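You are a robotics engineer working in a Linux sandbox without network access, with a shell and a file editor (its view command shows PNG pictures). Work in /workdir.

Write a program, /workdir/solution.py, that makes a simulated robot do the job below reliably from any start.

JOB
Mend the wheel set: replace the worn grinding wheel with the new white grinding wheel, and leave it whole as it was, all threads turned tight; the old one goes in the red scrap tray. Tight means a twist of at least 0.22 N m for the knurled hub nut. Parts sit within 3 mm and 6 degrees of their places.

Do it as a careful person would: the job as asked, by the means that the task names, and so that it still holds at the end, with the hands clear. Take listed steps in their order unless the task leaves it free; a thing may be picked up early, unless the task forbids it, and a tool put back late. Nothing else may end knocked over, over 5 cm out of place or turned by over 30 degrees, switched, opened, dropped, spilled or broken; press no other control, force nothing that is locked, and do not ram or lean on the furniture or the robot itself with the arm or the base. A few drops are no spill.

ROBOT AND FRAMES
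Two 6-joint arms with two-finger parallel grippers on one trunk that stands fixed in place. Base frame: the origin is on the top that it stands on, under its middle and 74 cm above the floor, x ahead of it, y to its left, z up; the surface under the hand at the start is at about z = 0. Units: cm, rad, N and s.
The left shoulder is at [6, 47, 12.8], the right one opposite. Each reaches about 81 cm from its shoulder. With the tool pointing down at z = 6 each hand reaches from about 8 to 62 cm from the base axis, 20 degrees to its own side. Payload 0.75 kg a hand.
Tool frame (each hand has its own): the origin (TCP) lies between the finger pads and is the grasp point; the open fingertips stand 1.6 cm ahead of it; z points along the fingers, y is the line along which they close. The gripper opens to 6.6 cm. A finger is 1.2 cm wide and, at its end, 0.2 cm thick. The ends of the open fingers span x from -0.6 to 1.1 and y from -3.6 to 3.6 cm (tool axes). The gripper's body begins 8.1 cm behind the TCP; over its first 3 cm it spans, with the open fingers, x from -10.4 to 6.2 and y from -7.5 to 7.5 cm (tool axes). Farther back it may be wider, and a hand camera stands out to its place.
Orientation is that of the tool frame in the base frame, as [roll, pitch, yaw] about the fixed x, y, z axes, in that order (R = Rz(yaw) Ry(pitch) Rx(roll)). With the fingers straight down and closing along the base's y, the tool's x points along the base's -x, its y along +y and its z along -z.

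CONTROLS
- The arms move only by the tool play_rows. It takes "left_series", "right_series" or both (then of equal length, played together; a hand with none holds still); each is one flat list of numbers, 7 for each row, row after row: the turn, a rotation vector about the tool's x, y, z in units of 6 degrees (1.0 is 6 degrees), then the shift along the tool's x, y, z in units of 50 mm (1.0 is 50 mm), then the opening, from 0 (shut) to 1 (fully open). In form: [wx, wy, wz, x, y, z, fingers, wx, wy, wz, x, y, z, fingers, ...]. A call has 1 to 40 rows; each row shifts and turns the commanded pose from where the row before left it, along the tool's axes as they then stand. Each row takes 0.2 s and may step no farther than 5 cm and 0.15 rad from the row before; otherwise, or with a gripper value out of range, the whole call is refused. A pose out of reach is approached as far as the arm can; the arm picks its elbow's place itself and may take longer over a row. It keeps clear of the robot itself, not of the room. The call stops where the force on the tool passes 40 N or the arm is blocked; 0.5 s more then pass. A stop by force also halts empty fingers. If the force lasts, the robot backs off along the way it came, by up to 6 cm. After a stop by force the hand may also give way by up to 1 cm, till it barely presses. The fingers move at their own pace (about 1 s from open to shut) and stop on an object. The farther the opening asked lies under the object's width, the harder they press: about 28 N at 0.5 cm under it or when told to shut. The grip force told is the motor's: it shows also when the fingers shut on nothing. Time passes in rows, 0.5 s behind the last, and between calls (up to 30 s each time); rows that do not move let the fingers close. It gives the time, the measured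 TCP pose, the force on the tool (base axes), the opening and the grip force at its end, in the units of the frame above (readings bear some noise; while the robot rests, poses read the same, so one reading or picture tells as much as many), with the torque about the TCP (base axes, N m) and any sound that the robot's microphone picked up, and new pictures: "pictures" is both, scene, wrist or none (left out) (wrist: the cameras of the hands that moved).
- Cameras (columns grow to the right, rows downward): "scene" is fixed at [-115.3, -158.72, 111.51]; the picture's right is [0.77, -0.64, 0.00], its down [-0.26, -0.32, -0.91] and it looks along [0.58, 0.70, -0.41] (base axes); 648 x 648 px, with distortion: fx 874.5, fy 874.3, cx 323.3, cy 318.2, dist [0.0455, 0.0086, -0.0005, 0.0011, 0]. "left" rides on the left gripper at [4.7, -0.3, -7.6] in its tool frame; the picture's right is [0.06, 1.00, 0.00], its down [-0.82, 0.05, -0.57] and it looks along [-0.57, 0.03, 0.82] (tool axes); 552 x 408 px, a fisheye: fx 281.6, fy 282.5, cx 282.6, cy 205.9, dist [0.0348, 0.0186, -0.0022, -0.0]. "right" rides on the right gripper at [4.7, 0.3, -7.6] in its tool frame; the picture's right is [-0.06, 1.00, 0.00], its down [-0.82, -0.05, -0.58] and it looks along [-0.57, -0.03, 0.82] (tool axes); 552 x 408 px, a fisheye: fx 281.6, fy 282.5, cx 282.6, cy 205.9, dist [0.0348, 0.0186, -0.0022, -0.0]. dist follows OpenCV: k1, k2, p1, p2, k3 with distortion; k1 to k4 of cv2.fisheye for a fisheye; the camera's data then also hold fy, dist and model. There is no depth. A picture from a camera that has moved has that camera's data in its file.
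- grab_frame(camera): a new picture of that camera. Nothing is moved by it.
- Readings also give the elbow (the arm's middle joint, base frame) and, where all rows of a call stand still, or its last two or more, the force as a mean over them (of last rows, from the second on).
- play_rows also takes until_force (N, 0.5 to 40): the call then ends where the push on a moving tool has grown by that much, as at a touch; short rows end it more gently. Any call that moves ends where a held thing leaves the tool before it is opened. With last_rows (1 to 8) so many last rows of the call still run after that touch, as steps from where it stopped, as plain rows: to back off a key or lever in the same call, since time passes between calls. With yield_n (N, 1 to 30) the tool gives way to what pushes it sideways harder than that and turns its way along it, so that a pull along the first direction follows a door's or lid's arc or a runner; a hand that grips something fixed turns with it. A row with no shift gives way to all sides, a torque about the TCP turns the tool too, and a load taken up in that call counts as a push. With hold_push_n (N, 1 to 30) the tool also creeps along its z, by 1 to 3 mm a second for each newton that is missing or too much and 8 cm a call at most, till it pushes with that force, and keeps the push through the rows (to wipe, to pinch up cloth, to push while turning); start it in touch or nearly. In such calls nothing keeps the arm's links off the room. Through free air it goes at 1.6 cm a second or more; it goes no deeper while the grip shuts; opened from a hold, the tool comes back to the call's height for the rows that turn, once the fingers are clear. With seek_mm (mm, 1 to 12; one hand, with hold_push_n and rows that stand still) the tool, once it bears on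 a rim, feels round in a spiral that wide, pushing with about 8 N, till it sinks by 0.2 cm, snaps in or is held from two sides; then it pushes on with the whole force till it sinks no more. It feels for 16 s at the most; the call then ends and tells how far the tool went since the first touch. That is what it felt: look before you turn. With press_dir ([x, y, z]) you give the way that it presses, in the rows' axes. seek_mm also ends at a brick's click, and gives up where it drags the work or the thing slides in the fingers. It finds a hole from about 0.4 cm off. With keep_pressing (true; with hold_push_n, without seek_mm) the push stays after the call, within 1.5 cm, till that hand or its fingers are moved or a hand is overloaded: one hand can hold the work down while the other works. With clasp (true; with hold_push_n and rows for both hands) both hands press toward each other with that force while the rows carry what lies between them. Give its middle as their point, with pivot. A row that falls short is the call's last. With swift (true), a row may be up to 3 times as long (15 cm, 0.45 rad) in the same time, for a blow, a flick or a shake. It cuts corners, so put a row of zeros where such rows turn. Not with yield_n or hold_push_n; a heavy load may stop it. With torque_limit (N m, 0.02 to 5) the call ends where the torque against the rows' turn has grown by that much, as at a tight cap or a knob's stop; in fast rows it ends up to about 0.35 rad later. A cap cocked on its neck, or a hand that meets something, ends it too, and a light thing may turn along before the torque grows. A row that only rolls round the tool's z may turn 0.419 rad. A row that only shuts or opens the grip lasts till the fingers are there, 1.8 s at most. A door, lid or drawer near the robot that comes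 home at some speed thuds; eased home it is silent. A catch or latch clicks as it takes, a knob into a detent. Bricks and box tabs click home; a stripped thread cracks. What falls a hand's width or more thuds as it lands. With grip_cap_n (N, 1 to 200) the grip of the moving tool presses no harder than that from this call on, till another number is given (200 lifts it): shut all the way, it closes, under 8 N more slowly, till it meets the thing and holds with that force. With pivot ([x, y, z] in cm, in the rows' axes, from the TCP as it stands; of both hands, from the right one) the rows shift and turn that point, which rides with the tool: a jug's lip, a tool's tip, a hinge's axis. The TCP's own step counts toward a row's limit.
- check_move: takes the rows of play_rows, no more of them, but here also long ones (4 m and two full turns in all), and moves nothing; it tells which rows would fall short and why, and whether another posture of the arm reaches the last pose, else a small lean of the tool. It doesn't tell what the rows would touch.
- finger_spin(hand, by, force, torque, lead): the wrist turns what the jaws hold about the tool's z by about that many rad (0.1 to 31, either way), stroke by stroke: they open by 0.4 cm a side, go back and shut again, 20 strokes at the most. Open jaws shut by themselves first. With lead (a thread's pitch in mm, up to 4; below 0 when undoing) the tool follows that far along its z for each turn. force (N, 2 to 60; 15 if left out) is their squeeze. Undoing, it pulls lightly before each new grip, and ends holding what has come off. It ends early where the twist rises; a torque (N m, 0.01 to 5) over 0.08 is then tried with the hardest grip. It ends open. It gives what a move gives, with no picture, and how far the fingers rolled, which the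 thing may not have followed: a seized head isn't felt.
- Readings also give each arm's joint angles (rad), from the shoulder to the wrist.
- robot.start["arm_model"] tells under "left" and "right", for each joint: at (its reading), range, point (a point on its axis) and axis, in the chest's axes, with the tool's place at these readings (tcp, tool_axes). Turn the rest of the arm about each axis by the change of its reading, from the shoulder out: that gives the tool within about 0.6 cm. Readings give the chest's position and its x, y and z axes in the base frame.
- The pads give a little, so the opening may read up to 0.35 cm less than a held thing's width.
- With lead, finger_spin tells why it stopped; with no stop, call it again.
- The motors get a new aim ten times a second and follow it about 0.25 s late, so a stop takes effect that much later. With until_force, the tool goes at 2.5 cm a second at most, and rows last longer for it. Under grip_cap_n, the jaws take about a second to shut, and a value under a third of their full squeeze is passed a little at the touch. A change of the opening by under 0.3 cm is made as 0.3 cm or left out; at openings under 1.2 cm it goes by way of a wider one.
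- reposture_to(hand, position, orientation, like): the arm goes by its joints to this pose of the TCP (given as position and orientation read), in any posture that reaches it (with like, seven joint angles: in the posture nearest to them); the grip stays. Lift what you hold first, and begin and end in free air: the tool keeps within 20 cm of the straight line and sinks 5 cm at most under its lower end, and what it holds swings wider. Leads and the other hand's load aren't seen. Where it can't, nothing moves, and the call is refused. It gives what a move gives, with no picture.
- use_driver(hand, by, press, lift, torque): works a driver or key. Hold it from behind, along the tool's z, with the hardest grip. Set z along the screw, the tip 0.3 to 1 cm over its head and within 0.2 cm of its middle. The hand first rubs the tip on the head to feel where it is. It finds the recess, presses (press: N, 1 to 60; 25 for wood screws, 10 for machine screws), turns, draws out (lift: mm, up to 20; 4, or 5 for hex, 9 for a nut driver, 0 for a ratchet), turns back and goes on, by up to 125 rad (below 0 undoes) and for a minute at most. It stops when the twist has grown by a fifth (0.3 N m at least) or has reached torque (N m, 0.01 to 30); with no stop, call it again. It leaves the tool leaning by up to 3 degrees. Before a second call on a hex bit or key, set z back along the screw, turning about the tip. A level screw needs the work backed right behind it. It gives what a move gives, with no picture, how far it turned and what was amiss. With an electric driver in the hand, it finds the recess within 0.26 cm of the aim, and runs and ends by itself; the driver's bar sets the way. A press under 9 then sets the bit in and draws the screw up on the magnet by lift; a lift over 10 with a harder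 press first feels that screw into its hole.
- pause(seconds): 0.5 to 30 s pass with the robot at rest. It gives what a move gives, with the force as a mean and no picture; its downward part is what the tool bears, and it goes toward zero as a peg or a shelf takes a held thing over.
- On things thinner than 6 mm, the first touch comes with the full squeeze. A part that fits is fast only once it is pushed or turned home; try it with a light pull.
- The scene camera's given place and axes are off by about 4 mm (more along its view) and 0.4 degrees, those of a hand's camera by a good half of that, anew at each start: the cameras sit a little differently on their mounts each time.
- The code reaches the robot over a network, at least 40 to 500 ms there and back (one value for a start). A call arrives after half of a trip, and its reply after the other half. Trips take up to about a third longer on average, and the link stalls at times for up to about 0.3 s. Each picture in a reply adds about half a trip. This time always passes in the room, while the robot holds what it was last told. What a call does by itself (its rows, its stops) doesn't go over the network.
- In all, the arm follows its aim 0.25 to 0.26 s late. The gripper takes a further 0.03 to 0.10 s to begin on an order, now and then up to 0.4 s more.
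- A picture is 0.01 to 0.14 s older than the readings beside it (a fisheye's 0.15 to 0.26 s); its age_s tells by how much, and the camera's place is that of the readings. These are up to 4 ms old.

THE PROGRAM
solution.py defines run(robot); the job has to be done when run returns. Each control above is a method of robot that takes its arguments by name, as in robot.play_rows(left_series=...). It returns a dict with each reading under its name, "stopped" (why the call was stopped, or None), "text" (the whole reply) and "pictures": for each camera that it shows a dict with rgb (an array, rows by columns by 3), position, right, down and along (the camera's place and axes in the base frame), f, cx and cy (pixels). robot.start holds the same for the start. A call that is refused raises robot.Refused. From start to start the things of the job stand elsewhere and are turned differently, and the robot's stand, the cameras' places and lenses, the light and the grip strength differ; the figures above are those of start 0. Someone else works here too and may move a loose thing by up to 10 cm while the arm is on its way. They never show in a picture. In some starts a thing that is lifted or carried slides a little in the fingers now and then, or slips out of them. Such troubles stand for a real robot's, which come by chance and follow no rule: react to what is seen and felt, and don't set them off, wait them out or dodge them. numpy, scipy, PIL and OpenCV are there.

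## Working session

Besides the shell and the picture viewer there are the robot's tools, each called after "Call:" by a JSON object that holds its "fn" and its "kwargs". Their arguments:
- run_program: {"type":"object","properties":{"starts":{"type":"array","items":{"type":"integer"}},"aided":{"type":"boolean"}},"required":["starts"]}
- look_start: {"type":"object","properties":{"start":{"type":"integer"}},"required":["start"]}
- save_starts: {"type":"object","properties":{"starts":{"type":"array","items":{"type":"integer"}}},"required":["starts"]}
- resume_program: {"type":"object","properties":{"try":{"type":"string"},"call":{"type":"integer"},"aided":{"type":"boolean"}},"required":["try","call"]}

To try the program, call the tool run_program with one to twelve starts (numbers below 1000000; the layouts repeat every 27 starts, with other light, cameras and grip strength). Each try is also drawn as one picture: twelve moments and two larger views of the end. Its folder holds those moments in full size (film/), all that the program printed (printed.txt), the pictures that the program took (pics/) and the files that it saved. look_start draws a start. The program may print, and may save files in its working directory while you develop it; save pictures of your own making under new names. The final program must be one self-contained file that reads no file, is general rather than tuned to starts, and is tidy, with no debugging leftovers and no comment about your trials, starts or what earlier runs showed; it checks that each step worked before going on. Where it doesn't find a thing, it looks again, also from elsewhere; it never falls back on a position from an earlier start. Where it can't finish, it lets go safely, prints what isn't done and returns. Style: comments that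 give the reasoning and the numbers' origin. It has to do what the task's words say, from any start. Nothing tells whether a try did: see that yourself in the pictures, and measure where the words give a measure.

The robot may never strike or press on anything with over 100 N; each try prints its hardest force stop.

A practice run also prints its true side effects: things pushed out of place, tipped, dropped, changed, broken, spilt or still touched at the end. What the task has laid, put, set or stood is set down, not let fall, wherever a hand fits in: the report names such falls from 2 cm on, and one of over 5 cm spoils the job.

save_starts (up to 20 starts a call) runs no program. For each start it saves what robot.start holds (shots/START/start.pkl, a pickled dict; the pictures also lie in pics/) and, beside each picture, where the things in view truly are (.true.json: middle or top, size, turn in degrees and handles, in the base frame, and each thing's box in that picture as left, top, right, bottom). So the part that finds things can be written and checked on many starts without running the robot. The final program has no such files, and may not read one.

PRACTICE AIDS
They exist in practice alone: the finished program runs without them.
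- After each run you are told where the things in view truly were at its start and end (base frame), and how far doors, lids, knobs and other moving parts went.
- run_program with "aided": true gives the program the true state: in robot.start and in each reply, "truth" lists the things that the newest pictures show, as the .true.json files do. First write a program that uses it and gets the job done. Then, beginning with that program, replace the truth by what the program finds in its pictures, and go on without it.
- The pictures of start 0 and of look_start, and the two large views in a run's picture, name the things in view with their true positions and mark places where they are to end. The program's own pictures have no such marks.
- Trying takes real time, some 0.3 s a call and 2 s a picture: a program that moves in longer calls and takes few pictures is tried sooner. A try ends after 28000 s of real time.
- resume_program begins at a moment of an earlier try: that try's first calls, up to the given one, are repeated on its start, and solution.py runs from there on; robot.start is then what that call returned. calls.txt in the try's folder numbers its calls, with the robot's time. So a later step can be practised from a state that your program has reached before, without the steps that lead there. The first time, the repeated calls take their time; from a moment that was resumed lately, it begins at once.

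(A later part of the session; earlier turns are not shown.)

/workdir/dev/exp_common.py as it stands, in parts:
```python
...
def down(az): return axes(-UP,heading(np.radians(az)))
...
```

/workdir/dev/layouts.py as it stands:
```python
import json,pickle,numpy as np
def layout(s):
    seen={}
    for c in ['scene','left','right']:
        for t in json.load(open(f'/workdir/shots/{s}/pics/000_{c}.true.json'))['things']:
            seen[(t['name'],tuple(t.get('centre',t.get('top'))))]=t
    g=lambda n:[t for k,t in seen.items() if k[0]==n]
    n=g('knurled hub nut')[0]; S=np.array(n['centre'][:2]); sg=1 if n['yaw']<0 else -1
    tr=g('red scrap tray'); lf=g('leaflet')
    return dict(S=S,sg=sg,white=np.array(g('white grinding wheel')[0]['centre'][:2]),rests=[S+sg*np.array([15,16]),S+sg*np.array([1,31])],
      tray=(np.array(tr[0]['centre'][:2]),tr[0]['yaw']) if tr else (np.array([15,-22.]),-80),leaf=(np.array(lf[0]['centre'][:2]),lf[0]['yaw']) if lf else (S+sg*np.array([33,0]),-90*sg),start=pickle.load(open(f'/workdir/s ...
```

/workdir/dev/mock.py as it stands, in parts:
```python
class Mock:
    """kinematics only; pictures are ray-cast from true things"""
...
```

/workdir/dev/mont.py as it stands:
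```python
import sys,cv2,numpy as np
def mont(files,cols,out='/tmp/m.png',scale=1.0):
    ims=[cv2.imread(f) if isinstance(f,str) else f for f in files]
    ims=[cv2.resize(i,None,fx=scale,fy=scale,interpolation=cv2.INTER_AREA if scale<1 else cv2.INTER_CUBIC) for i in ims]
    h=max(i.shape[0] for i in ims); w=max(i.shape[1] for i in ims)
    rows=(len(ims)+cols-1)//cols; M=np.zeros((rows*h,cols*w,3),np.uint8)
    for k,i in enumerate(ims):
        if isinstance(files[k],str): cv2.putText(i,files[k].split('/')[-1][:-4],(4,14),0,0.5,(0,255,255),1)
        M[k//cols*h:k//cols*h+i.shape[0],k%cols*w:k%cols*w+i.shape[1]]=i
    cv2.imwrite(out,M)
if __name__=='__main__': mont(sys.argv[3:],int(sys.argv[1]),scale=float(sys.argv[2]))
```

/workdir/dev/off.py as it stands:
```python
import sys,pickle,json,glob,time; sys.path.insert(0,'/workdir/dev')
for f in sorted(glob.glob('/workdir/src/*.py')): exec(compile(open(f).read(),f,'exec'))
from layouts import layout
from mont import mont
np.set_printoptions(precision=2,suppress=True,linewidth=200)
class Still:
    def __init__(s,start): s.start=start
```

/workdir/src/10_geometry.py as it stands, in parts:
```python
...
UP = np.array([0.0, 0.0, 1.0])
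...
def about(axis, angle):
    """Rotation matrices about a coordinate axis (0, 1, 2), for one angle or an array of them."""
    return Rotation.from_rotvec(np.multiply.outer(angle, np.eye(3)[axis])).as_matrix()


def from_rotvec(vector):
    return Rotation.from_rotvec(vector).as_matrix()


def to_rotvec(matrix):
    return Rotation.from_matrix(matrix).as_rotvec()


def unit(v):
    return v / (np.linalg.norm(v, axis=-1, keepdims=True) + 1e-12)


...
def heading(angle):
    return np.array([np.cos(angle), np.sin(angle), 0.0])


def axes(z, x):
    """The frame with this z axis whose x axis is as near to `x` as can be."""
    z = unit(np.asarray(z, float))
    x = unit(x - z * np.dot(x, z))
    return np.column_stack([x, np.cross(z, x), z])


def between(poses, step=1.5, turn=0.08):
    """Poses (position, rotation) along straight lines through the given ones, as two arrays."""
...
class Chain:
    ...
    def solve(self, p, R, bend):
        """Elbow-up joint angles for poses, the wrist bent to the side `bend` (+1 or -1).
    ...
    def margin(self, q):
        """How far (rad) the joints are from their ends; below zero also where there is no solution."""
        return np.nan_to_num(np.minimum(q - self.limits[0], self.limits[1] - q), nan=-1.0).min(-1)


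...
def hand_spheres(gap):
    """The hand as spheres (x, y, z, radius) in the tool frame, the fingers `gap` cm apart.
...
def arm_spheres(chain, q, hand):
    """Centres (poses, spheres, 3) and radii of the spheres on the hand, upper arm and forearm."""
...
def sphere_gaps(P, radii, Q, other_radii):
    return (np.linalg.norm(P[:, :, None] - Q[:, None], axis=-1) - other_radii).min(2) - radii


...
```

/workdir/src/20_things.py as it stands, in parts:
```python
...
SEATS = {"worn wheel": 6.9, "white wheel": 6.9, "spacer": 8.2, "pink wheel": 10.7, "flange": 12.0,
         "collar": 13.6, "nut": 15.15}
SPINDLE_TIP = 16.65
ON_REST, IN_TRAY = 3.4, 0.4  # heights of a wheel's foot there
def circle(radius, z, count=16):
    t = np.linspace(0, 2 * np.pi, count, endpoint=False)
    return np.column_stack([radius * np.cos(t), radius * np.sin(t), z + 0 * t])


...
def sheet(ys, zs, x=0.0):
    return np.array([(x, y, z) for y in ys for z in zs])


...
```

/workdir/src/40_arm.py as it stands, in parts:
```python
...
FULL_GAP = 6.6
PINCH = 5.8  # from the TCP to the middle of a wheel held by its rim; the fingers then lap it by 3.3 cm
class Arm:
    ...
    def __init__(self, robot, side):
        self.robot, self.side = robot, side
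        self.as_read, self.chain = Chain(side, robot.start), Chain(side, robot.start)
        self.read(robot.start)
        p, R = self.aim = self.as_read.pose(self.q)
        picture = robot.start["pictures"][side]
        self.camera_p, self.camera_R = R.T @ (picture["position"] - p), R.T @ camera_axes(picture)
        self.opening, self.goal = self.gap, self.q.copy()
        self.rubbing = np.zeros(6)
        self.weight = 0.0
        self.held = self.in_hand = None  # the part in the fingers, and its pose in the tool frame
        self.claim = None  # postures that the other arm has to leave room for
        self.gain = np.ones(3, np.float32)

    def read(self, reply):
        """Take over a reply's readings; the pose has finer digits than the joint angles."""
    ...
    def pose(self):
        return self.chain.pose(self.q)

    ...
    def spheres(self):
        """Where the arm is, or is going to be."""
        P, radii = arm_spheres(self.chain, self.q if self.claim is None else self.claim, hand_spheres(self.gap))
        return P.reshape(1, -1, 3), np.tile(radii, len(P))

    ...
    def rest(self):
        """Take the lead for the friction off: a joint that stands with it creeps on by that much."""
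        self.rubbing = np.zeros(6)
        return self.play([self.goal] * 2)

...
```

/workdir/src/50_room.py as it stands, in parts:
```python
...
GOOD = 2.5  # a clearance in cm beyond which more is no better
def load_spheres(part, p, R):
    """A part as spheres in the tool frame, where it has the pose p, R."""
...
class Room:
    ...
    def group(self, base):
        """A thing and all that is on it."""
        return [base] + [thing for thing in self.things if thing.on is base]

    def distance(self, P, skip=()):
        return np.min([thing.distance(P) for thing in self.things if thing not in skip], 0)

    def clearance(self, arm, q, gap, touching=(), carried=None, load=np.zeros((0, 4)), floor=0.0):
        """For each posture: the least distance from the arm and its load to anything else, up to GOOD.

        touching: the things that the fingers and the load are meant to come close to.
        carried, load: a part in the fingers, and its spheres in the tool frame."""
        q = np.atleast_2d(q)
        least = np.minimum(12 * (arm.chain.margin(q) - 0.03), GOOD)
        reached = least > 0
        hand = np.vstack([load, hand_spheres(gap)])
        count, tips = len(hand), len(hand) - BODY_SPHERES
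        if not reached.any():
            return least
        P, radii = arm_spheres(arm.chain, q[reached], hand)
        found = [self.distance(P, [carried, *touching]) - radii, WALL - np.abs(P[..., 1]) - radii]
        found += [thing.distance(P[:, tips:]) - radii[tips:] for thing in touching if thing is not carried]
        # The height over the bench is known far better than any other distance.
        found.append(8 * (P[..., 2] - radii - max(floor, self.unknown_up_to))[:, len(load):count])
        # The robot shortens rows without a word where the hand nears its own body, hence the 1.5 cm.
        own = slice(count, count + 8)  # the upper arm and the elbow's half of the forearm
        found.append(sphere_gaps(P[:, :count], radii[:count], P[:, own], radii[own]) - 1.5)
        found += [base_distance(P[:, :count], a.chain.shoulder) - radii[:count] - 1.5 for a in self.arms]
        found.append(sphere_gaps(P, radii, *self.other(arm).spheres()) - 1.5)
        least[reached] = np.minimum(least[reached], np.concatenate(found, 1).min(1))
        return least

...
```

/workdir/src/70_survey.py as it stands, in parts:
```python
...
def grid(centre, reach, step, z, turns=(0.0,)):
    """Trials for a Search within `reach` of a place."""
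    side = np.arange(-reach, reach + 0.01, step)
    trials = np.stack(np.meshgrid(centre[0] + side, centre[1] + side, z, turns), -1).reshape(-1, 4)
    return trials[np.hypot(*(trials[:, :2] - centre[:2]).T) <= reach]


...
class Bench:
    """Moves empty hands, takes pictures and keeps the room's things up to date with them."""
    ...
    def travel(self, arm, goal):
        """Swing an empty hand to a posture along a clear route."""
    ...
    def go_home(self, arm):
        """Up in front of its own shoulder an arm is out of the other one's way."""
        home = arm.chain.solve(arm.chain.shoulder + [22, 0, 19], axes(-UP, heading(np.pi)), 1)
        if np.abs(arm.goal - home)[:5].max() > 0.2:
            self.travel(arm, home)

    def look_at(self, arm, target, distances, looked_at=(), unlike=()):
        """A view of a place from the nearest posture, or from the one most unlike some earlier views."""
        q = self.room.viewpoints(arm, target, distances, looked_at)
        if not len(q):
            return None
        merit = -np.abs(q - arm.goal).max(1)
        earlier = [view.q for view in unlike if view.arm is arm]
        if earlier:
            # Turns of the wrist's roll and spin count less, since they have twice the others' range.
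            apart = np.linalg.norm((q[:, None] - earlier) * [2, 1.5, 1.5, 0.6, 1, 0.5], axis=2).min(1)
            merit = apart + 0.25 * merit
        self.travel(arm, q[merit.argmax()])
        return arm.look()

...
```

View /workdir/runs/023_start3/fit.png

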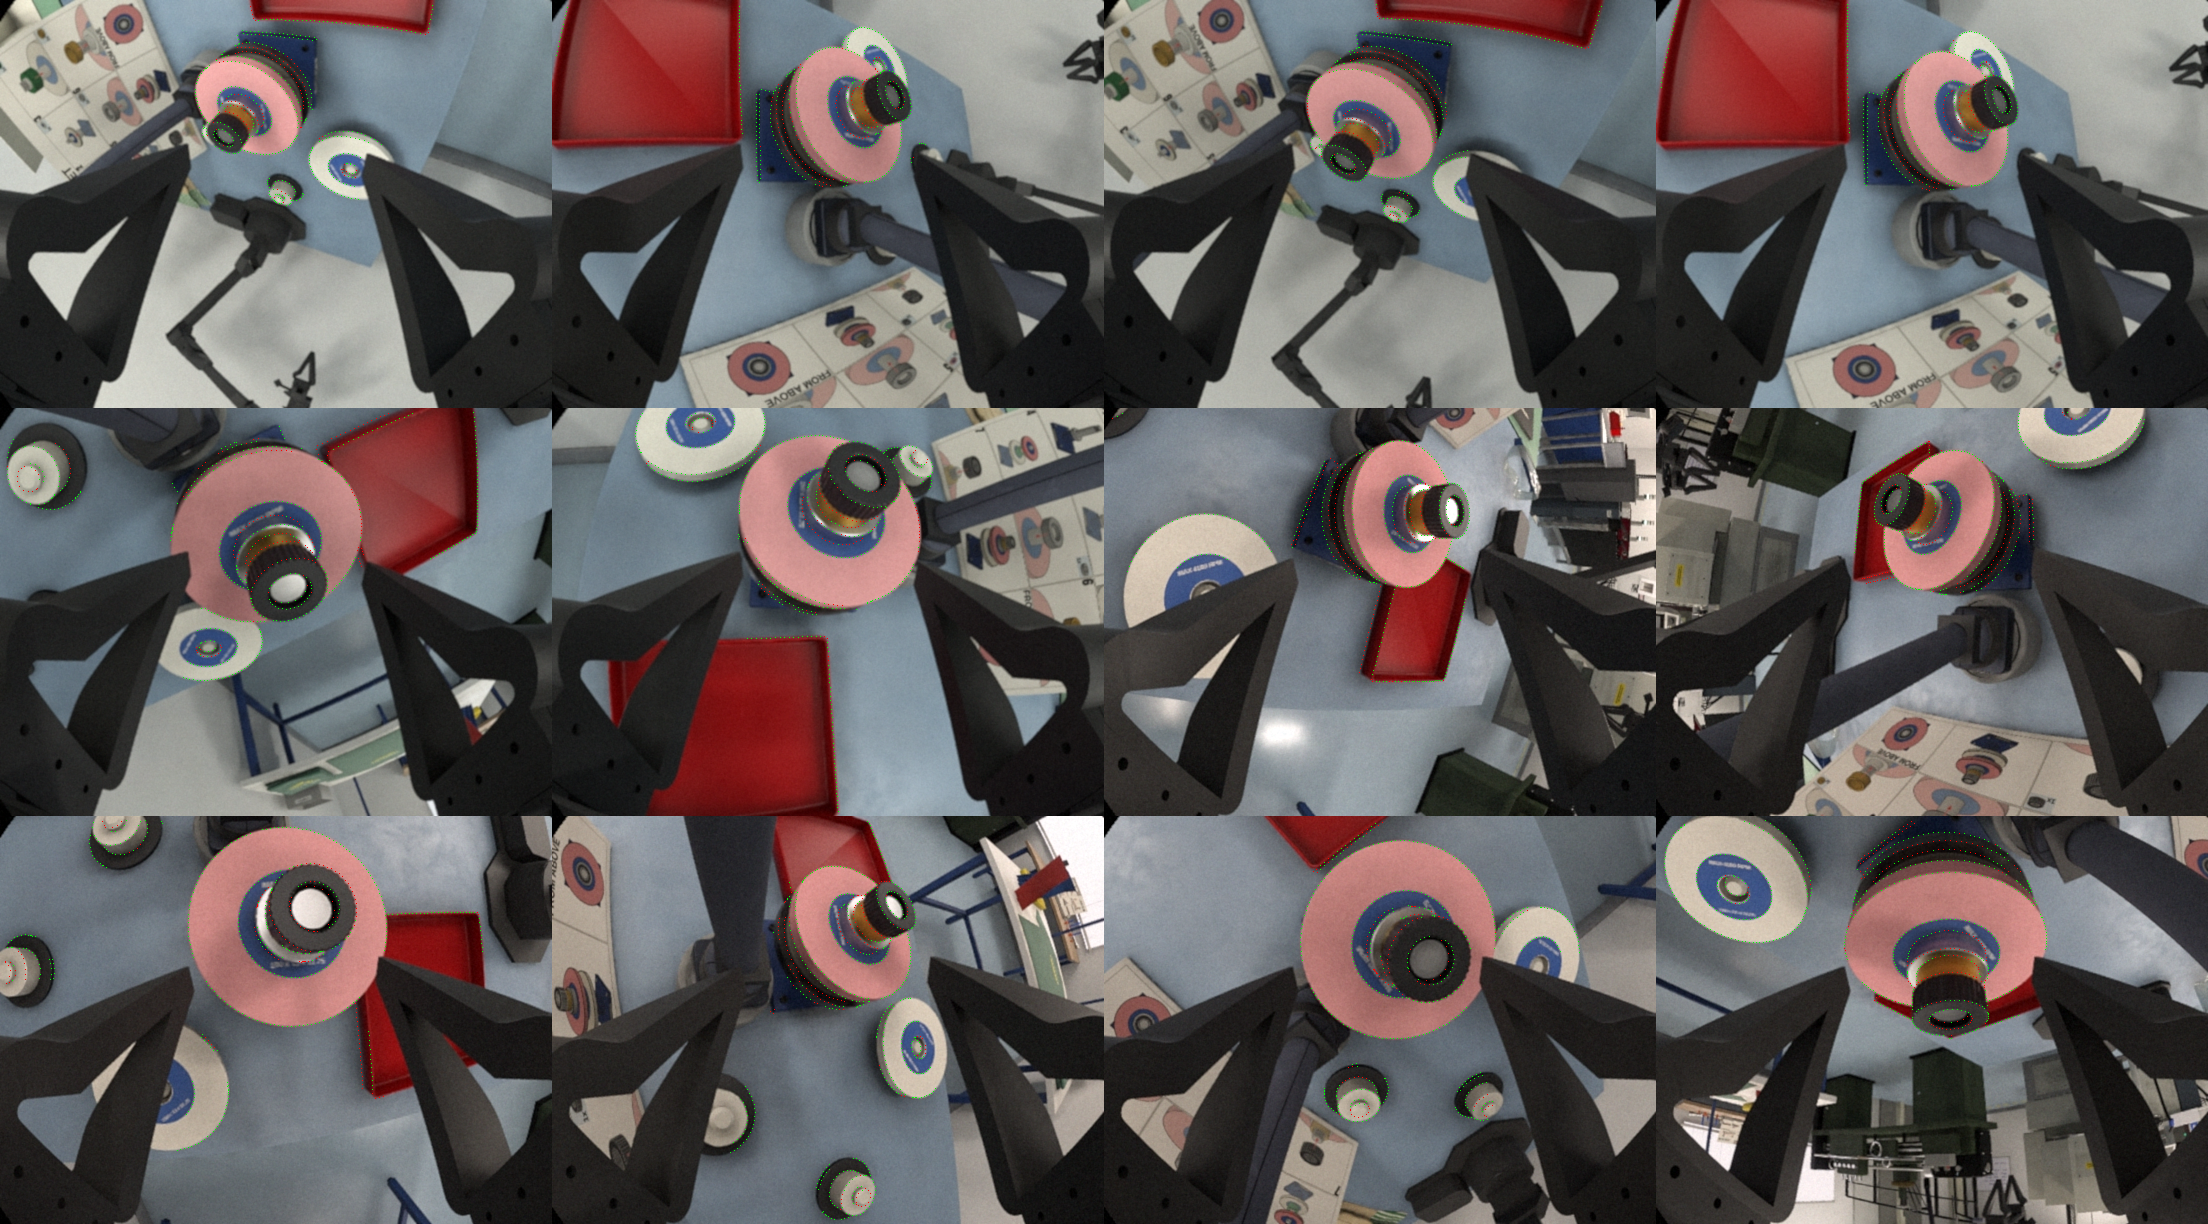

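```bash
cd /workdir; cat > src/60_ways.py <<'E'


# ---------------------------------------------------------------- ways to take and set down

TIPS = 1.6  # the fingertips stand this far ahead of the TCP
OVER_SPINDLE = SPINDLE_TIP + 1.7  # height of a part's foot when it is carried over the hub
THREAD_TOP = 15.75  # height of the nut's foot where it rests on the thread's first turn
WHEEL_WEIGHT = 5.0  # N


def from_above(part, foot):
    """Tool pose at a ring on the z axis. The fingertips end 0.3 cm over its foot, and at the tall
    spacer 1 cm, which keeps the gripper's body over the spindle's tip."""
    return (foot + TIPS + (1.0 if part.name == "spacer" else 0.3)) * UP, axes(-UP, heading(0))


def at_rim(height, tilt, back=0.0):
    """Tool pose at a wheel on the z axis, with a finger over and one under its rim: the wheel is too
    wide for the gripper. The fingertips are at `height`; the hand points down by `tilt` degrees."""
    R = axes([-np.cos(np.radians(tilt)), 0, -np.sin(np.radians(tilt))], heading(np.pi / 2))
    return np.array([PINCH - TIPS + back, 0, height]) - TIPS * R[:, 2], R


def manoeuvre(part, on, foot, taking):
    """The poses that set a part down with its foot at a height on the z axis; backwards they take it.

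    Returns the poses with the part (from over the place down to it), those of the empty hand
    from there on, and the fingers' gap for these."""
    base = on.name if on else "bench"
    if not part.is_wheel:
        over = from_above(part, OVER_SPINDLE if base == "hub" else foot + 6.5)
        return [over, from_above(part, foot + (0.0 if taking else 0.08))], [over], FULL_GAP
    middle, high = foot + part.height / 2, OVER_SPINDLE + part.height / 2
    if base == "hub" and taking:
        # The gripper's rail reaches 7.5 cm down at 9.7 cm behind the tips, so at the lower wheel the
        # hand has to tilt. On the way up it tilts the other way, by as much as a wheel droops in
        # the fingers: a wheel jams on the spindle at 5 degrees. The gap lets a finger in between two wheels.
        tilt = max(0.0, np.degrees((7.97 - middle) / 9.7))
        laden = [at_rim(high, -1.5), at_rim(middle + 0.6 + 0.45 * tilt, -1.5), at_rim(middle + 0.05, tilt)]
        return laden, [at_rim(middle + 0.1, tilt + 0.5, 4.2), at_rim(high, 10, 5)], 2.8
    if base == "hub":
        # The lower wheel goes its last 2 cm on the lower finger as the gripper opens, so the hand stays level.
        low = max(middle + 0.1, 9.6)
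        gap = FULL_GAP if low > middle + 1 else 2.7
        return [at_rim(high, 0), at_rim(low, 0)], [at_rim(low, 0, 4.5), at_rim(high, 10, 5)], gap
    if base == "rest":
        # At 14 degrees the rail clears the bench, and the wheel just touches the rest's far edge.
        return [at_rim(16, 14), at_rim(5.75, 14)], [at_rim(5.75, 14, 4.5), at_rim(17, 20, 5)], FULL_GAP
    # The wheel's far edge meets the tray's floor; the lower finger then lets the near edge down.
    empty = [at_rim(4.8, 42, -0.8), at_rim(5.5, 42, 3), at_rim(17, 42, 5)]
    return [at_rim(16, 28), at_rim(6.55, 28)], empty, FULL_GAP


def smooth(chain, q):
    """Whether rows can follow joint paths: in range, with no jump and no straight wrist."""
    return ((chain.margin(q) > 0.04).all(-1) & (np.abs(q[..., 4]) > 0.22).all(-1)
            & (np.abs(np.diff(q, axis=-2)) < 0.5).all((-1, -2)))


def grip_width(part):
    return part.height if part.is_wheel else 2 * part.radius


class Way:
    """A manoeuvre at a place, turned to a bearing, with the hand one or the other way up."""

    def __init__(self, arm, part, on, place, taking, bearing, roll):
        self.arm, self.part, self.on, self.place = arm, part, on, np.array(place, float)
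        self.taking, self.bearing, self.roll = taking, bearing, roll
        self.q, self.clearance = None, 0.0  # postures along it, set by the planner
        self.lay_out()

    def lay_out(self, in_hand=None):
        """Work out the poses, for a part that sits in the hand as meant or as measured."""
        laden, empty, self.gap = manoeuvre(self.part, self.on, self.place[2], self.taking)
        p, R = at_rim(self.part.height / 2, 0) if self.part.is_wheel else from_above(self.part, 0)
        turn, roll = about(2, self.bearing), about(2, self.roll)
        self.in_hand = -p @ R @ roll, (R @ roll).T
        poses = [(self.place * [1, 1, 0] + turn @ p, turn @ R @ roll) for p, R in laden + empty]
        if in_hand is not None:
            # The part is round, so of its turn in the hand only the tilt of its axis matters.
            level = from_rotvec(np.cross(in_hand[1][:, 2], self.in_hand[1][:, 2]))
            poses = [(p + R @ (self.in_hand[0] - level @ in_hand[0]), R @ level) for p, R in poses]
        self.laden, self.empty = poses[:len(laden)], poses[len(laden):]


class Planner:
    """Chooses arm, bearing and path for bringing a part from one place to another."""

    def __init__(self, room):
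        self.room = room

    def ways(self, arm, part, on, place, taking, rolls=(0.0, np.pi), bends=(1, -1)):
        """All ways of one arm at a place that keep clear of everything."""
        found, bearings = [], np.radians(np.arange(0, 360, 7.5 if part.is_wheel else 15))
        touching = self.room.group(on) if on else []
        turns = about(2, bearings)
        for roll in rolls if part.is_wheel else (0.0,):
            first = Way(arm, part, on, place * UP, taking, 0.0, roll)
            ps, Rs = between(first.laden + first.empty, 2.5, 0.15)
            count = len(between(first.laden, 2.5, 0.15)[0])
            load = load_spheres(part, *first.in_hand)
            for bend in bends:
                q = arm.chain.solve(place * [1, 1, 0] + ps @ np.swapaxes(turns, 1, 2), turns[:, None] @ Rs, bend)
                usable = np.flatnonzero(smooth(arm.chain, q))
                if not len(usable):
                    continue
                laden = self.room.clearance(arm, q[usable, :count], grip_width(part), touching, part, load)
                empty = self.room.clearance(arm, q[usable, count - 1:], first.gap, touching, part)
                for i, least in zip(usable, np.minimum(laden.min(1), empty.min(1))):
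                    if least > 0.3:
                        found.append(Way(arm, part, on, place, taking, bearings[i], roll))
                        found[-1].q, found[-1].clearance = q[i], least
        return found

    def carry(self, way, start):
        """Postures that bring the part from posture `start` to the beginning of a way, or None."""
        chain, part = way.arm.chain, way.part
        (p0, R0), (p1, R1) = chain.pose(start), chain.pose(way.q[0])
        aside, load = unit(np.cross(UP, p1 - p0)), load_spheres(part, *way.in_hand)
        steps = (1.8, 0.07) if part.is_wheel else (2.5, 0.12)
        for off, rise, share in itertools.product((0, 9, -9), (0, 4), (0.5, 0.25, 0.75)):
            via = p0 + share * (p1 - p0) + off * aside
            via[2] = max(p0[2], p1[2]) + rise
            poses = [(p0, R0), (via, R0 @ from_rotvec(share * to_rotvec(R0.T @ R1))), (p1, R1)]
            q = chain.solve(*between(poses, *steps), np.sign(start[4]))
            if smooth(chain, q):
                clear = self.room.clearance(way.arm, q, grip_width(part), carried=part, load=load)
                if clear.min() > min(1.2, clear[0] - 0.15, clear[-1] - 0.15):
                    return q
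        return None

    def pair(self, takes, puts):
        """The roomiest way to take and way to set down between which the part can be carried."""
        pairs = [(min(take.clearance, put.clearance) + 0.1 * (take.clearance + put.clearance)
                  - 0.25 * np.abs(take.q[0] - put.q[0]).max(), take, put)
                 for take in takes for put in puts
                 if take.arm is put.arm and take.roll == put.roll and take.q[0, 4] * put.q[0, 4] > 0]
        pairs.sort(key=lambda entry: -entry[0])
        # Neighbours in the list fail alike, so go on through it in growing strides.
        for i in np.unique(np.geomspace(1, len(pairs), 30).astype(int)) if pairs else ():
            _, take, put = pairs[i - 1]
            if self.carry(put, take.q[0]) is not None:
                return take, put
        return None

    def plan(self, part, on, place):
        """Ways to take a part where it is and to set it down at a place, or None."""
        takes, puts = [], []
        for arm in self.room.arms:
            other = self.room.other(arm)
            other.claim = other.home  # that is where the idle arm will be
            own = self.ways(arm, part, part.on, part.p, True)
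            takes, puts = takes + own, puts + (self.ways(arm, part, on, place, False) if own else [])
            other.claim = None
        return self.pair(takes, puts)

    def rehearse(self, pink_rest):
        """Plan all moves of the wheels, with the pink one waiting on a certain rest.

        Returns the least clearance and the spheres that the hands will sweep; nothing is changed."""
        room, named = self.room, self.room.named
        things, (hub,), (tray,) = room.things, named("hub"), named("tray")
        (pink,), (worn,), (white,) = (named(colour + " wheel") for colour in ("pink", "worn", "white"))
        before = [(wheel, wheel.p, wheel.on) for wheel in (pink, worn, white)]
        room.things = [thing for thing in things if thing.is_wheel or thing.on is not hub]
        least, swept = GOOD, []
        for wheel, on in ((pink, pink_rest), (worn, tray), (white, hub), (pink, hub)):
            ways = self.plan(wheel, on, place_on(wheel, on))
            if ways is None:
                least = 0.0
                break
            for way in ways:
                P, radii = arm_spheres(way.arm.chain, way.q, hand_spheres(way.gap))
                swept.append(np.column_stack([P.reshape(-1, 3), np.tile(radii, len(P))]))
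                least = min(least, way.clearance)
            wheel.p, wheel.on = place_on(wheel, on), on
        for wheel, p, on in before:
            wheel.p, wheel.on = p, on
        room.things = things
        return least, np.vstack(swept) if swept else None

    def spots(self, keep_free):
        """Places on the bench for a ring, near the hub first, clear of all things and of some spheres."""
        room, (hub,) = self.room, self.room.named("hub")
        P = grid(hub.p, 36, 2.0, 0)[:, :3]
        # The bench's edge doesn't show against the floor, but all between the things on it is bench.
        feet = [thing.p + circle(thing.radius, 0) for thing in room.things if thing.name in ("rest", "tray", "hub")]
        feet += [leaflet.p + sheet((-21, 21), (0,)) @ leaflet.R.T for leaflet in room.named("leaflet")]
        feet += [arm.chain.shoulder + circle(6, 0) for arm in room.arms]
        outline = cv2.convexHull(np.vstack(feet)[:, :2].astype(np.float32))
        P = P[[cv2.pointPolygonTest(outline, (float(x), float(y)), True) > 3 for x, y, _ in P]]
        P = P[np.min([room.distance(P + z * UP) for z in (1, 4, 8)], 0) > 5.5]
        low = keep_free[keep_free[:, 2] - keep_free[:, 3] < 5.0]
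        P = P[sphere_gaps(P[None] + 1.5 * UP, 3.0, low[None, :, :3], low[:, 3])[0] > 1.5]
        return P[np.argsort(np.linalg.norm(P - hub.p, axis=1))]


def place_on(part, on):
    """Where a part's foot belongs on the hub, a rest or the tray."""
    seat = THREAD_TOP if part.name == "nut" else SEATS[part.name]
    return on.p * [1, 1, 0] + {"hub": seat, "rest": ON_REST, "tray": IN_TRAY}[on.name] * UP
E
python3 - <<'E'
s=open('/workdir/src/50_room.py').read()
s=s.replace('''        q = np.atleast_2d(q)
        least = np.minimum(12''','''        q = np.atleast_2d(q)
        least = np.minimum(12''')
open('/workdir/src/50_room.py','w').write(s)
s=open('/workdir/src/40_arm.py').read()
s=s.replace('''        self.claim = None  # postures''','''        # Up in front of its own shoulder an arm is out of the other one's way.
        self.home = self.chain.solve(self.chain.shoulder + [22, 0, 19], axes(-UP, heading(np.pi)), 1)
        self.claim = None  # postures''')
open('/workdir/src/40_arm.py','w').write(s)
s=open('/workdir/src/70_survey.py').read()
a=s.index('        """Up in front of its own'); b=s.index('    def look_at(')
s=s[:a]+'''        if np.abs(arm.goal - arm.home).max() > 0.2:
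            self.travel(arm, arm.home)

'''+s[b:]
open('/workdir/src/70_survey.py','w').write(s)
E
cat > dev/t_plan.py <<'E'
exec(open('/workdir/dev/off.py').read()); exec(open('/workdir/dev/mock.py').read())
for s in map(int,sys.argv[1:]):
    t=time.time(); r=Mock(s); b=Bench(r); b.room.things+=r.things; pl=Planner(b.room); room=b.room; hub=room.named('hub')[0]
    for a in b.arms: a.q=a.goal=a.home.copy()
    res=[(pl.rehearse(x),x) for x in room.named('rest')[1:]]
    (least,swept),rest=max(res,key=lambda e:e[0][0]); out='%2d rests %s'%(s,np.array([e[0][0] for e in res]))
    if least>0:
        keep=np.vstack([swept,np.r_[rest.p+3*UP,9.]]); spots=pl.spots(keep); out+=' spots %d |'%len(spots)
        g=lambda n:room.named(n)[0]
        for n,on in [('nut',None),('collar',None),('flange',None),('pink wheel',rest),('spacer',None),('worn wheel',g('tray'))]+[(n,hub) for n in('white wheel','spacer','pink wheel','flange','collar','nut')]:
            part=g(n); w=None
            for k,place in enumerate([place_on(part,on)] if on else pl.spots(keep)[:40:2]):
                w=pl.plan(part,on,place)
                if w and (on or w[1].clearance>1.5): break
            if not w: out+=' FAIL '+n; break
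            out+=' %s:%s%.1f/%.1f'%(n[:2],w[0].arm.side[0],w[0].clearance,w[1].clearance)+('(%d,%d)'%(np.degrees(w[0].bearing),np.degrees(w[1].bearing)) if part.is_wheel else '' if on else '[%d:%d,%d]'%(k,*place[:2]))
            part.p,part.on=place,on
    print(out,'%.0fs'%(time.time()-t),flush=True)
E
(timeout 560 python3 dev/t_plan.py $(seq 0 2 26) > /tmp/a.txt 2>&1 & timeout 560 python3 dev/t_plan.py $(seq 1 2 26) > /tmp/b.txt 2>&1; wait); cat /tmp/a.txt /tmp/b.txt | sort -n
```

```text
                    ~~~~~^^^^^^^^
                    ~~~~~^^^^^^^^
           ~~~~~~~~~~~~~~~~~~~~^^^^^^^^^^^^^^^^^^^^^^^^^^^^^^^^^^^^^^^^^^^
           ~~~~~~~~~~~~~~~~~~~~^^^^^^^^^^^^^^^^^^^^^^^^^^^^^^^^^^^^^^^^^^^
          ~~~~~~~~~~~^^^
          ~~~~~~~~~~~^^^
    M = np.swapaxes(about(2, yaw) @ about(1, np.nan_to_num(fore)), -1, -2) @ R
    M = np.swapaxes(about(2, yaw) @ about(1, np.nan_to_num(fore)), -1, -2) @ R
    own = self.ways(arm, part, part.on, part.p, True)
    own = self.ways(arm, part, part.on, part.p, True)
    q = arm.chain.solve(place * [1, 1, 0] + ps @ np.swapaxes(turns, 1, 2), turns[:, None] @ Rs, bend)
    q = arm.chain.solve(place * [1, 1, 0] + ps @ np.swapaxes(turns, 1, 2), turns[:, None] @ Rs, bend)
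    res=[(pl.rehearse(x),x) for x in room.named('rest')[1:]]
    res=[(pl.rehearse(x),x) for x in room.named('rest')[1:]]
    return Rotation.from_rotvec(np.multiply.outer(angle, np.eye(3)[axis])).as_matrix()
    return Rotation.from_rotvec(np.multiply.outer(angle, np.eye(3)[axis])).as_matrix()
    ways = self.plan(wheel, on, place_on(wheel, on))
    ways = self.plan(wheel, on, place_on(wheel, on))
  File "/workdir/dev/t_plan.py", line 5, in <module>
  File "/workdir/dev/t_plan.py", line 5, in <module>
  File "/workdir/src/10_geometry.py", line 136, in solve
  File "/workdir/src/10_geometry.py", line 136, in solve
  File "/workdir/src/10_geometry.py", line 22, in about
  File "/workdir/src/10_geometry.py", line 22, in about
  File "/workdir/src/60_ways.py", line 104, in ways
  File "/workdir/src/60_ways.py", line 104, in ways
  File "/workdir/src/60_ways.py", line 153, in plan
  File "/workdir/src/60_ways.py", line 153, in plan
  File "/workdir/src/60_ways.py", line 169, in rehearse
  File "/workdir/src/60_ways.py", line 169, in rehearse
  File "scipy/spatial/transform/_rotation.pyx", line 1280, in scipy.spatial.transform._rotation.Rotation.from_rotvec
  File "scipy/spatial/transform/_rotation.pyx", line 1280, in scipy.spatial.transform._rotation.Rotation.from_rotvec
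Traceback (most recent call last):
Traceback (most recent call last):
ValueError: Expected `rot_vec` to have shape (3,) or (N, 3), got (48, 11, 3)
ValueError: Expected `rot_vec` to have shape (3,) or (N, 3), got (48, 11, 3)
```

```bash
cd /workdir; python3 - <<'E'
s=open('/workdir/src/10_geometry.py').read()
s=s.replace('''    return Rotation.from_rotvec(np.multiply.outer(angle, np.eye(3)[axis])).as_matrix()
''','''    R, i, j = np.zeros(np.shape(angle) + (3, 3)), (axis + 1) % 3, (axis + 2) % 3
    R[..., axis, axis], R[..., i, i], R[..., j, j] = 1, np.cos(angle), np.cos(angle)
    R[..., j, i], R[..., i, j] = np.sin(angle), -np.sin(angle)
    return R
''')
open('/workdir/src/10_geometry.py','w').write(s)
E
export OMP_NUM_THREADS=1 OPENBLAS_NUM_THREADS=1
(timeout 560 python3 dev/t_plan.py $(seq 0 2 26) > /tmp/a.txt 2>&1 & timeout 560 python3 dev/t_plan.py $(seq 1 2 26) > /tmp/b.txt 2>&1; wait); cat /tmp/a.txt /tmp/b.txt | sort -n | head -40
```

```text
 0 rests [1.28 1.23] spots 26 | nu:r2.5/2.5[2:34,-6] FAIL collar 14s
 1 rests [0. 0.] 6s
 2 rests [1.69 0.  ] spots 66 | nu:l2.5/1.6[4:14,-6] co:l2.5/1.6[2:32,3] fl:l2.5/1.5[0:22,-6] pi:l2.5/2.5(67,67) sp:l2.5/2.5[0:38,9] wo:r2.0/2.5(315,315) wh:l1.7/1.8(29,82) sp:l2.5/2.5 pi:l2.5/2.5(67,67) fl:l1.5/2.5 co:l1.6/2.5 nu:l1.6/2.5 14s
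 3 rests [0. 0.] 7s
 4 rests [0.69 0.  ] spots 34 | nu:r2.5/2.1[3:7,-11] co:r2.5/2.5[2:29,4] fl:r2.5/2.5[0:3,-19] pi:l2.5/2.5(67,45) FAIL spacer 10s
 5 rests [0.8 0. ] spots 40 | nu:l2.5/2.2[3:32,1] co:l2.5/2.5[2:34,9] fl:l2.5/2.1[1:12,-6] pi:l2.5/0.8(67,67) FAIL spacer 11s
 6 rests [1.79 0.  ] spots 40 | nu:l2.5/2.5[3:34,5] FAIL collar 8s
 7 rests [1.79 0.  ] spots 76 | nu:l2.5/1.6[5:14,-6] co:l2.5/1.5[2:14,21] fl:l2.5/2.2[2:32,1] pi:l2.5/2.5(67,67) sp:l2.5/2.5[0:36,9] wo:r2.3/2.5(307,300) wh:l2.0/1.8(165,157) sp:l2.5/2.5 pi:l2.5/2.5(67,67) fl:l2.0/2.5 co:l1.6/2.5 nu:l1.6/2.5 14s
 8 rests [1.5 0. ] spots 31 | nu:l2.5/2.2[2:32,1] FAIL collar 8s
 9 rests [1.09 0.84] spots 31 | nu:r2.5/2.1[2:32,-3] co:r2.5/1.5[1:4,-11] fl:r2.5/2.5[1:2,-19] pi:l2.5/1.5(67,45) FAIL spacer 15s
10 rests [0.63 0.  ] spots 12 | nu:l2.5/2.2[2:27,-3] co:r2.5/2.2[1:1,-11] FAIL flange 8s
11 rests [0.73 0.  ] spots 32 | nu:l2.5/1.6[4:32,3] co:l2.5/2.1[3:12,-6] FAIL flange 8s
12 rests [1.71 0.  ] spots 55 | nu:l2.5/1.6[3:14,-6] co:l2.5/2.5[2:34,5] fl:l2.5/2.2[0:6,-10] pi:l2.5/2.5(67,67) FAIL spacer 10s
13 rests [0.69 0.  ] spots 31 | nu:r2.5/2.5[2:29,2] co:r2.5/2.5[1:29,-17] fl:r2.5/2.2[1:29,-25] pi:l2.5/2.5(67,105) FAIL spacer 10s
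14 rests [0.55 0.  ] spots 55 | nu:l2.5/1.6[5:14,-6] co:l2.5/1.6[2:32,3] fl:l2.5/2.5[1:18,23] pi:l2.5/0.5(67,67) sp:l2.5/2.3[1:4,-10] wo:r2.5/2.5(307,300) wh:l1.9/2.4(165,150) sp:l2.2/2.5 pi:l0.5/2.5(67,67) fl:l2.0/2.5 co:l1.6/2.5 nu:l1.6/2.5 14s
15 rests [0.63 0.  ] spots 23 | nu:l2.5/1.6[2:27,-1] FAIL collar 8s
16 rests [2.13 0.  ] spots 75 | nu:l2.5/1.6[4:14,-6] co:l2.5/2.2[2:32,1] fl:l2.5/2.5[1:36,9] pi:l2.5/2.5(150,105) sp:l2.5/2.3[2:6,-10] wo:r2.1/2.5(307,300) wh:l2.5/2.5(172,157) sp:l2.3/2.5 pi:l2.5/2.5(67,67) fl:l2.0/2.5 co:l2.0/2.5 nu:l1.6/2.5 14s
17 rests [0. 0.] 6s
18 rests [0.69 0.  ] spots 22 | nu:l2.5/2.5[2:29,0] co:r2.5/2.0[1:5,-11] fl:r2.5/2.2[0:5,-19] pi:l2.5/2.5(22,45) FAIL spacer 9s
19 rests [0. 0.] 5s
20 rests [1.4 0. ] spots 58 | nu:l2.5/2.1[3:12,-6] co:l2.5/2.2[2:32,1] fl:l2.5/2.5[1:36,9] pi:l2.5/1.4(67,52) FAIL spacer 11s
21 rests [0. 0.] 6s
22 rests [0. 0.] 5s
23 rests [0.69 0.  ] spots 7 | nu:r2.5/2.5[0:33,-21] FAIL collar 7s
24 rests [0. 0.] 6s
25 rests [0. 0.] 7s
26 rests [0.63 0.  ] spots 31 | nu:l2.5/2.1[2:29,0] co:r2.5/2.2[0:1,-11] fl:r2.5/2.5[0:3,-19] pi:l2.5/2.5(67,105) FAIL spacer 9s
```

```bash
cd /workdir; cat > dev/t_sites.py <<'E'
exec(open('/workdir/dev/off.py').read()); exec(open('/workdir/dev/mock.py').read())
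def row(pl,part,on,place,taking):
    out=[]
    for arm in pl.room.arms:
        ws=pl.ways(arm,part,on,place,taking)
        for key in sorted({(w.roll,np.sign(w.q[0,4])) for w in ws}):
            c=['.']*48
            for w in ws:
                if (w.roll,np.sign(w.q[0,4]))==key: c[int(round(np.degrees(w.bearing)/7.5))]=str(int(w.clearance*2))
            out.append('%s roll%d bend%+d %s'%(arm.side[0],key[0]>0,key[1],''.join(c)))
    return out
for s in map(int,sys.argv[1:]):
    r=Mock(s); b=Bench(r); room=b.room; room.things+=r.things; pl=Planner(room); g=lambda n:room.named(n)[0]; hub=g('hub')
    room.things=[t for t in room.things if t.is_wheel or t.on is not hub]
    for a in b.arms: a.q=a.goal=a.home.copy()
    print('====',s,{k:v for k,v in r.L.items() if k!='start'}); print(' '*29+''.join('%-6d'%a for a in range(0,360,45)))
    pink,worn,white=g('pink wheel'),g('worn wheel'),g('white wheel'); R=room.named('rest')
    def show(t,*a):
        for l in row(pl,*a) or ['none']: print('%-14s'%t,l)
    show('pink off',pink,hub,pink.p,True)
    for k in(1,2): show('rest%d'%k,pink,R[k],place_on(pink,R[k]),False)
    room.things.remove(pink)
    show('worn off',worn,hub,worn.p,True); show('tray',worn,g('tray'),place_on(worn,g('tray')),False); room.things.remove(worn)
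    show('white take',white,white.on,white.p,True); show('white on',white,hub,place_on(white,hub),False)
E
python3 dev/t_sites.py 3 1 14
```

```text
==== 3 {'S': array([12. ,  2.5]), 'sg': -1, 'white': array([ 25.9, -11.7]), 'rests': [array([ -3. , -13.5]), array([ 11. , -28.5])], 'tray': (array([20.4, 22.1]), 94.0), 'leaf': (array([-21. ,   2.5]), 90)}
                             0     45    90    135   180   225   270   315   
pink off       l roll0 bend-1 ....01111111....4440............................
pink off       l roll0 bend+1 .14211111111....4440............................
pink off       l roll1 bend-1 ....01111111....4440............................
pink off       l roll1 bend+1 .14211111111....4440............................
pink off       r roll0 bend-1 ................................144344..........
pink off       r roll0 bend+1 ................................144.34........00
pink off       r roll1 bend-1 ................................144344..........
pink off       r roll1 bend+1 ................................144.34........01
rest1          r roll0 bend-1 ...............................122...........11.
rest1          r roll0 bend+1 ...............................122...........11.
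rest1          r roll1 bend-1 ...............................111...........11.
rest1          r roll1 bend+1 ...............................111...........11.
rest2          r roll0 bend+1 1......................2.22...............233222
rest2          r roll1 bend+1 1......................22.................333222
worn off       none
tray           l roll0 bend-1 .....12455552..........35421....................
tray           l roll0 bend+1 135554545555530........35555543.................
tray           l roll1 bend-1 .....1245540...........35421....................
tray           l roll1 bend+1 135554545540...........35554....................
tray           r roll0 bend-1 ......................................0551......
tray           r roll0 bend+1 ..............................3.................
tray           r roll1 bend+1 .....................................55551......
white take     l roll0 bend-1 ......034543330.................................
white take     l roll0 bend+1 ......455543330.................................
white take     l roll1 bend-1 ......4555433...................................
white take     l roll1 bend+1 ......0345433...................................
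white take     r roll0 bend-1 ..........................451.....455555530.....
white take     r roll0 bend+1 ..........................451.....455555555541..
white take     r roll1 bend-1 .......................144541.....455555530.....
white take     r roll1 bend+1 .......................144541.....455555555541..
white on       l roll0 bend-1 ................111.............................
white on       l roll0 bend+1 .11.............111.............................
white on       l roll1 bend-1 ................111.............................
white on       l roll1 bend+1 .11.............111.............................
white on       r roll0 bend-1 .................................1111111........
white on       r roll0 bend+1 .................................11.1111.....110
white on       r roll1 bend-1 .................................1111111........
white on       r roll1 bend+1 .................................11.1111.....111
==== 1 {'S': array([12. ,  2.5]), 'sg': -1, 'white': array([ 30. , -16.8]), 'rests': [array([ -3. , -13.5]), array([ 11. , -28.5])], 'tray': (array([23.3, 24.1]), 102.0), 'leaf': (array([-21. ,   2.5]), 90)}
                             0     45    90    135   180   225   270   315   
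pink off       l roll0 bend-1 ....01111111....4440............................
pink off       l roll0 bend+1 .14421111111....4440............................
pink off       l roll1 bend-1 ....01111111....4440............................
pink off       l roll1 bend+1 .14421111111....4440............................
pink off       r roll0 bend-1 ................................14434441........
pink off       r roll0 bend+1 ................................144.3441.....330
pink off       r roll1 bend-1 ................................14434441........
pink off       r roll1 bend+1 ................................144.3441.....341
rest1          r roll0 bend-1 ...............................121...........111
rest1          r roll0 bend+1 1..............................121...........111
rest1          r roll1 bend-1 ...............................111...........111
rest1          r roll1 bend+1 ...............................111...........111
rest2          l roll0 bend+1 ........00......................................
rest2          r roll0 bend+1 1......................2.22...............233222
rest2          r roll1 bend+1 1......................22.................333222
worn off       none
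tray           l roll0 bend-1 ......12455552..........25421...................
tray           l roll0 bend+1 .23555454555553.........2555554.................
tray           l roll1 bend-1 ......1245540...........25421...................
tray           l roll1 bend+1 .235554545540...........25551.1.................
tray           r roll0 bend-1 .....................................353........
tray           r roll0 bend+1 .............................22.................
tray           r roll1 bend-1 ..............................1.................
tray           r roll1 bend+1 .....................................553........
white take     l roll0 bend-1 .........134555.................................
white take     l roll0 bend+1 ........4555553.................................
white take     l roll1 bend-1 ........455553..................................
white take     l roll1 bend+1 .........13453..................................
white take     r roll0 bend-1 ......................1454......145555542.......
white take     r roll0 bend+1 ......................1454......1455555555541...
white take     r roll1 bend-1 ......................2554......145555542.......
white take     r roll1 bend+1 ......................2554......1455555555541...
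white on       l roll0 bend-1 ................111.............................
white on       l roll0 bend+1 .111............111.............................
white on       l roll1 bend-1 ................111.............................
white on       l roll1 bend+1 .111............111.............................
white on       r roll0 bend-1 .................................111111111111...
white on       r roll0 bend+1 .................................11.111111111110
white on       r roll1 bend-1 .................................111111111111...
white on       r roll1 bend+1 .................................11.111111111111
==== 14 {'S': array([18. ,  7.5]), 'sg': 1, 'white': array([ 1.9, 27.2]), 'rests': [array([33. , 23.5]), array([19. , 38.5])], 'tray': (array([ 20.8, -27.3]), -106.0), 'leaf': (array([50.5,  8.5]), -87.0)}
                             0     45    90    135   180   225   270   315   
pink off       l roll0 bend-1 ......1.15554........420........................
pink off       l roll0 bend+1 ......1.15554........441........................
pink off       l roll1 bend-1 ......1.15554........2..........................
pink off       l roll1 bend+1 ......1.15554........2..........................
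pink off       r roll0 bend-1 .................................25455555551....
pink off       r roll0 bend+1 .................................2.155555551....
pink off       r roll1 bend-1 ...............................2455455555551....
pink off       r roll1 bend+1 ...............................245.155555551....
rest1          l roll0 bend-1 .........000....................................
rest1          l roll0 bend+1 ........0100....................................
rest1          l roll1 bend-1 .........000....................................
rest1          l roll1 bend+1 ........0100....................................
rest2          none
worn off       l roll0 bend-1 .........2221........11.........................
worn off       l roll0 bend+1 .........2221........11.........................
worn off       l roll1 bend-1 .........2521...................................
worn off       l roll1 bend+1 .........2521...................................
worn off       r roll0 bend-1 ..................................333333453.....
worn off       r roll0 bend+1 ...................................13333453.....
worn off       r roll1 bend-1 ................................14333333442.....
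worn off       r roll1 bend+1 ................................14.13333442.....
tray           l roll0 bend-1 ................53..............................
tray           l roll0 bend+1 ..........23....................................
tray           l roll1 bend-1 ..........23....................................
tray           l roll1 bend+1 ................53..............................
tray           r roll0 bend-1 .....................1230.............23210.....
tray           r roll0 bend+1 1.............12345555550.............2454555542
tray           r roll1 bend-1 .....................1230..........14443210.....
tray           r roll1 bend+1 1.............12345555550..........1455454555542
white take     l roll0 bend+1 44.....................11.....................23
white take     l roll1 bend+1 44...................0321...................0123
white on       l roll0 bend-1 .........3433.....33442.........................
white on       l roll0 bend+1 .........3433.....33452.........................
white on       l roll1 bend-1 .........3533.....334...........................
white on       l roll1 bend+1 .........3533.....334...........................
white on       r roll0 bend-1 ..................................334555553.....
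white on       r roll0 bend+1 ...................................14555553.....
white on       r roll1 bend-1 ................................24334555552.....
white on       r roll1 bend+1 ................................24.14555552.....
```

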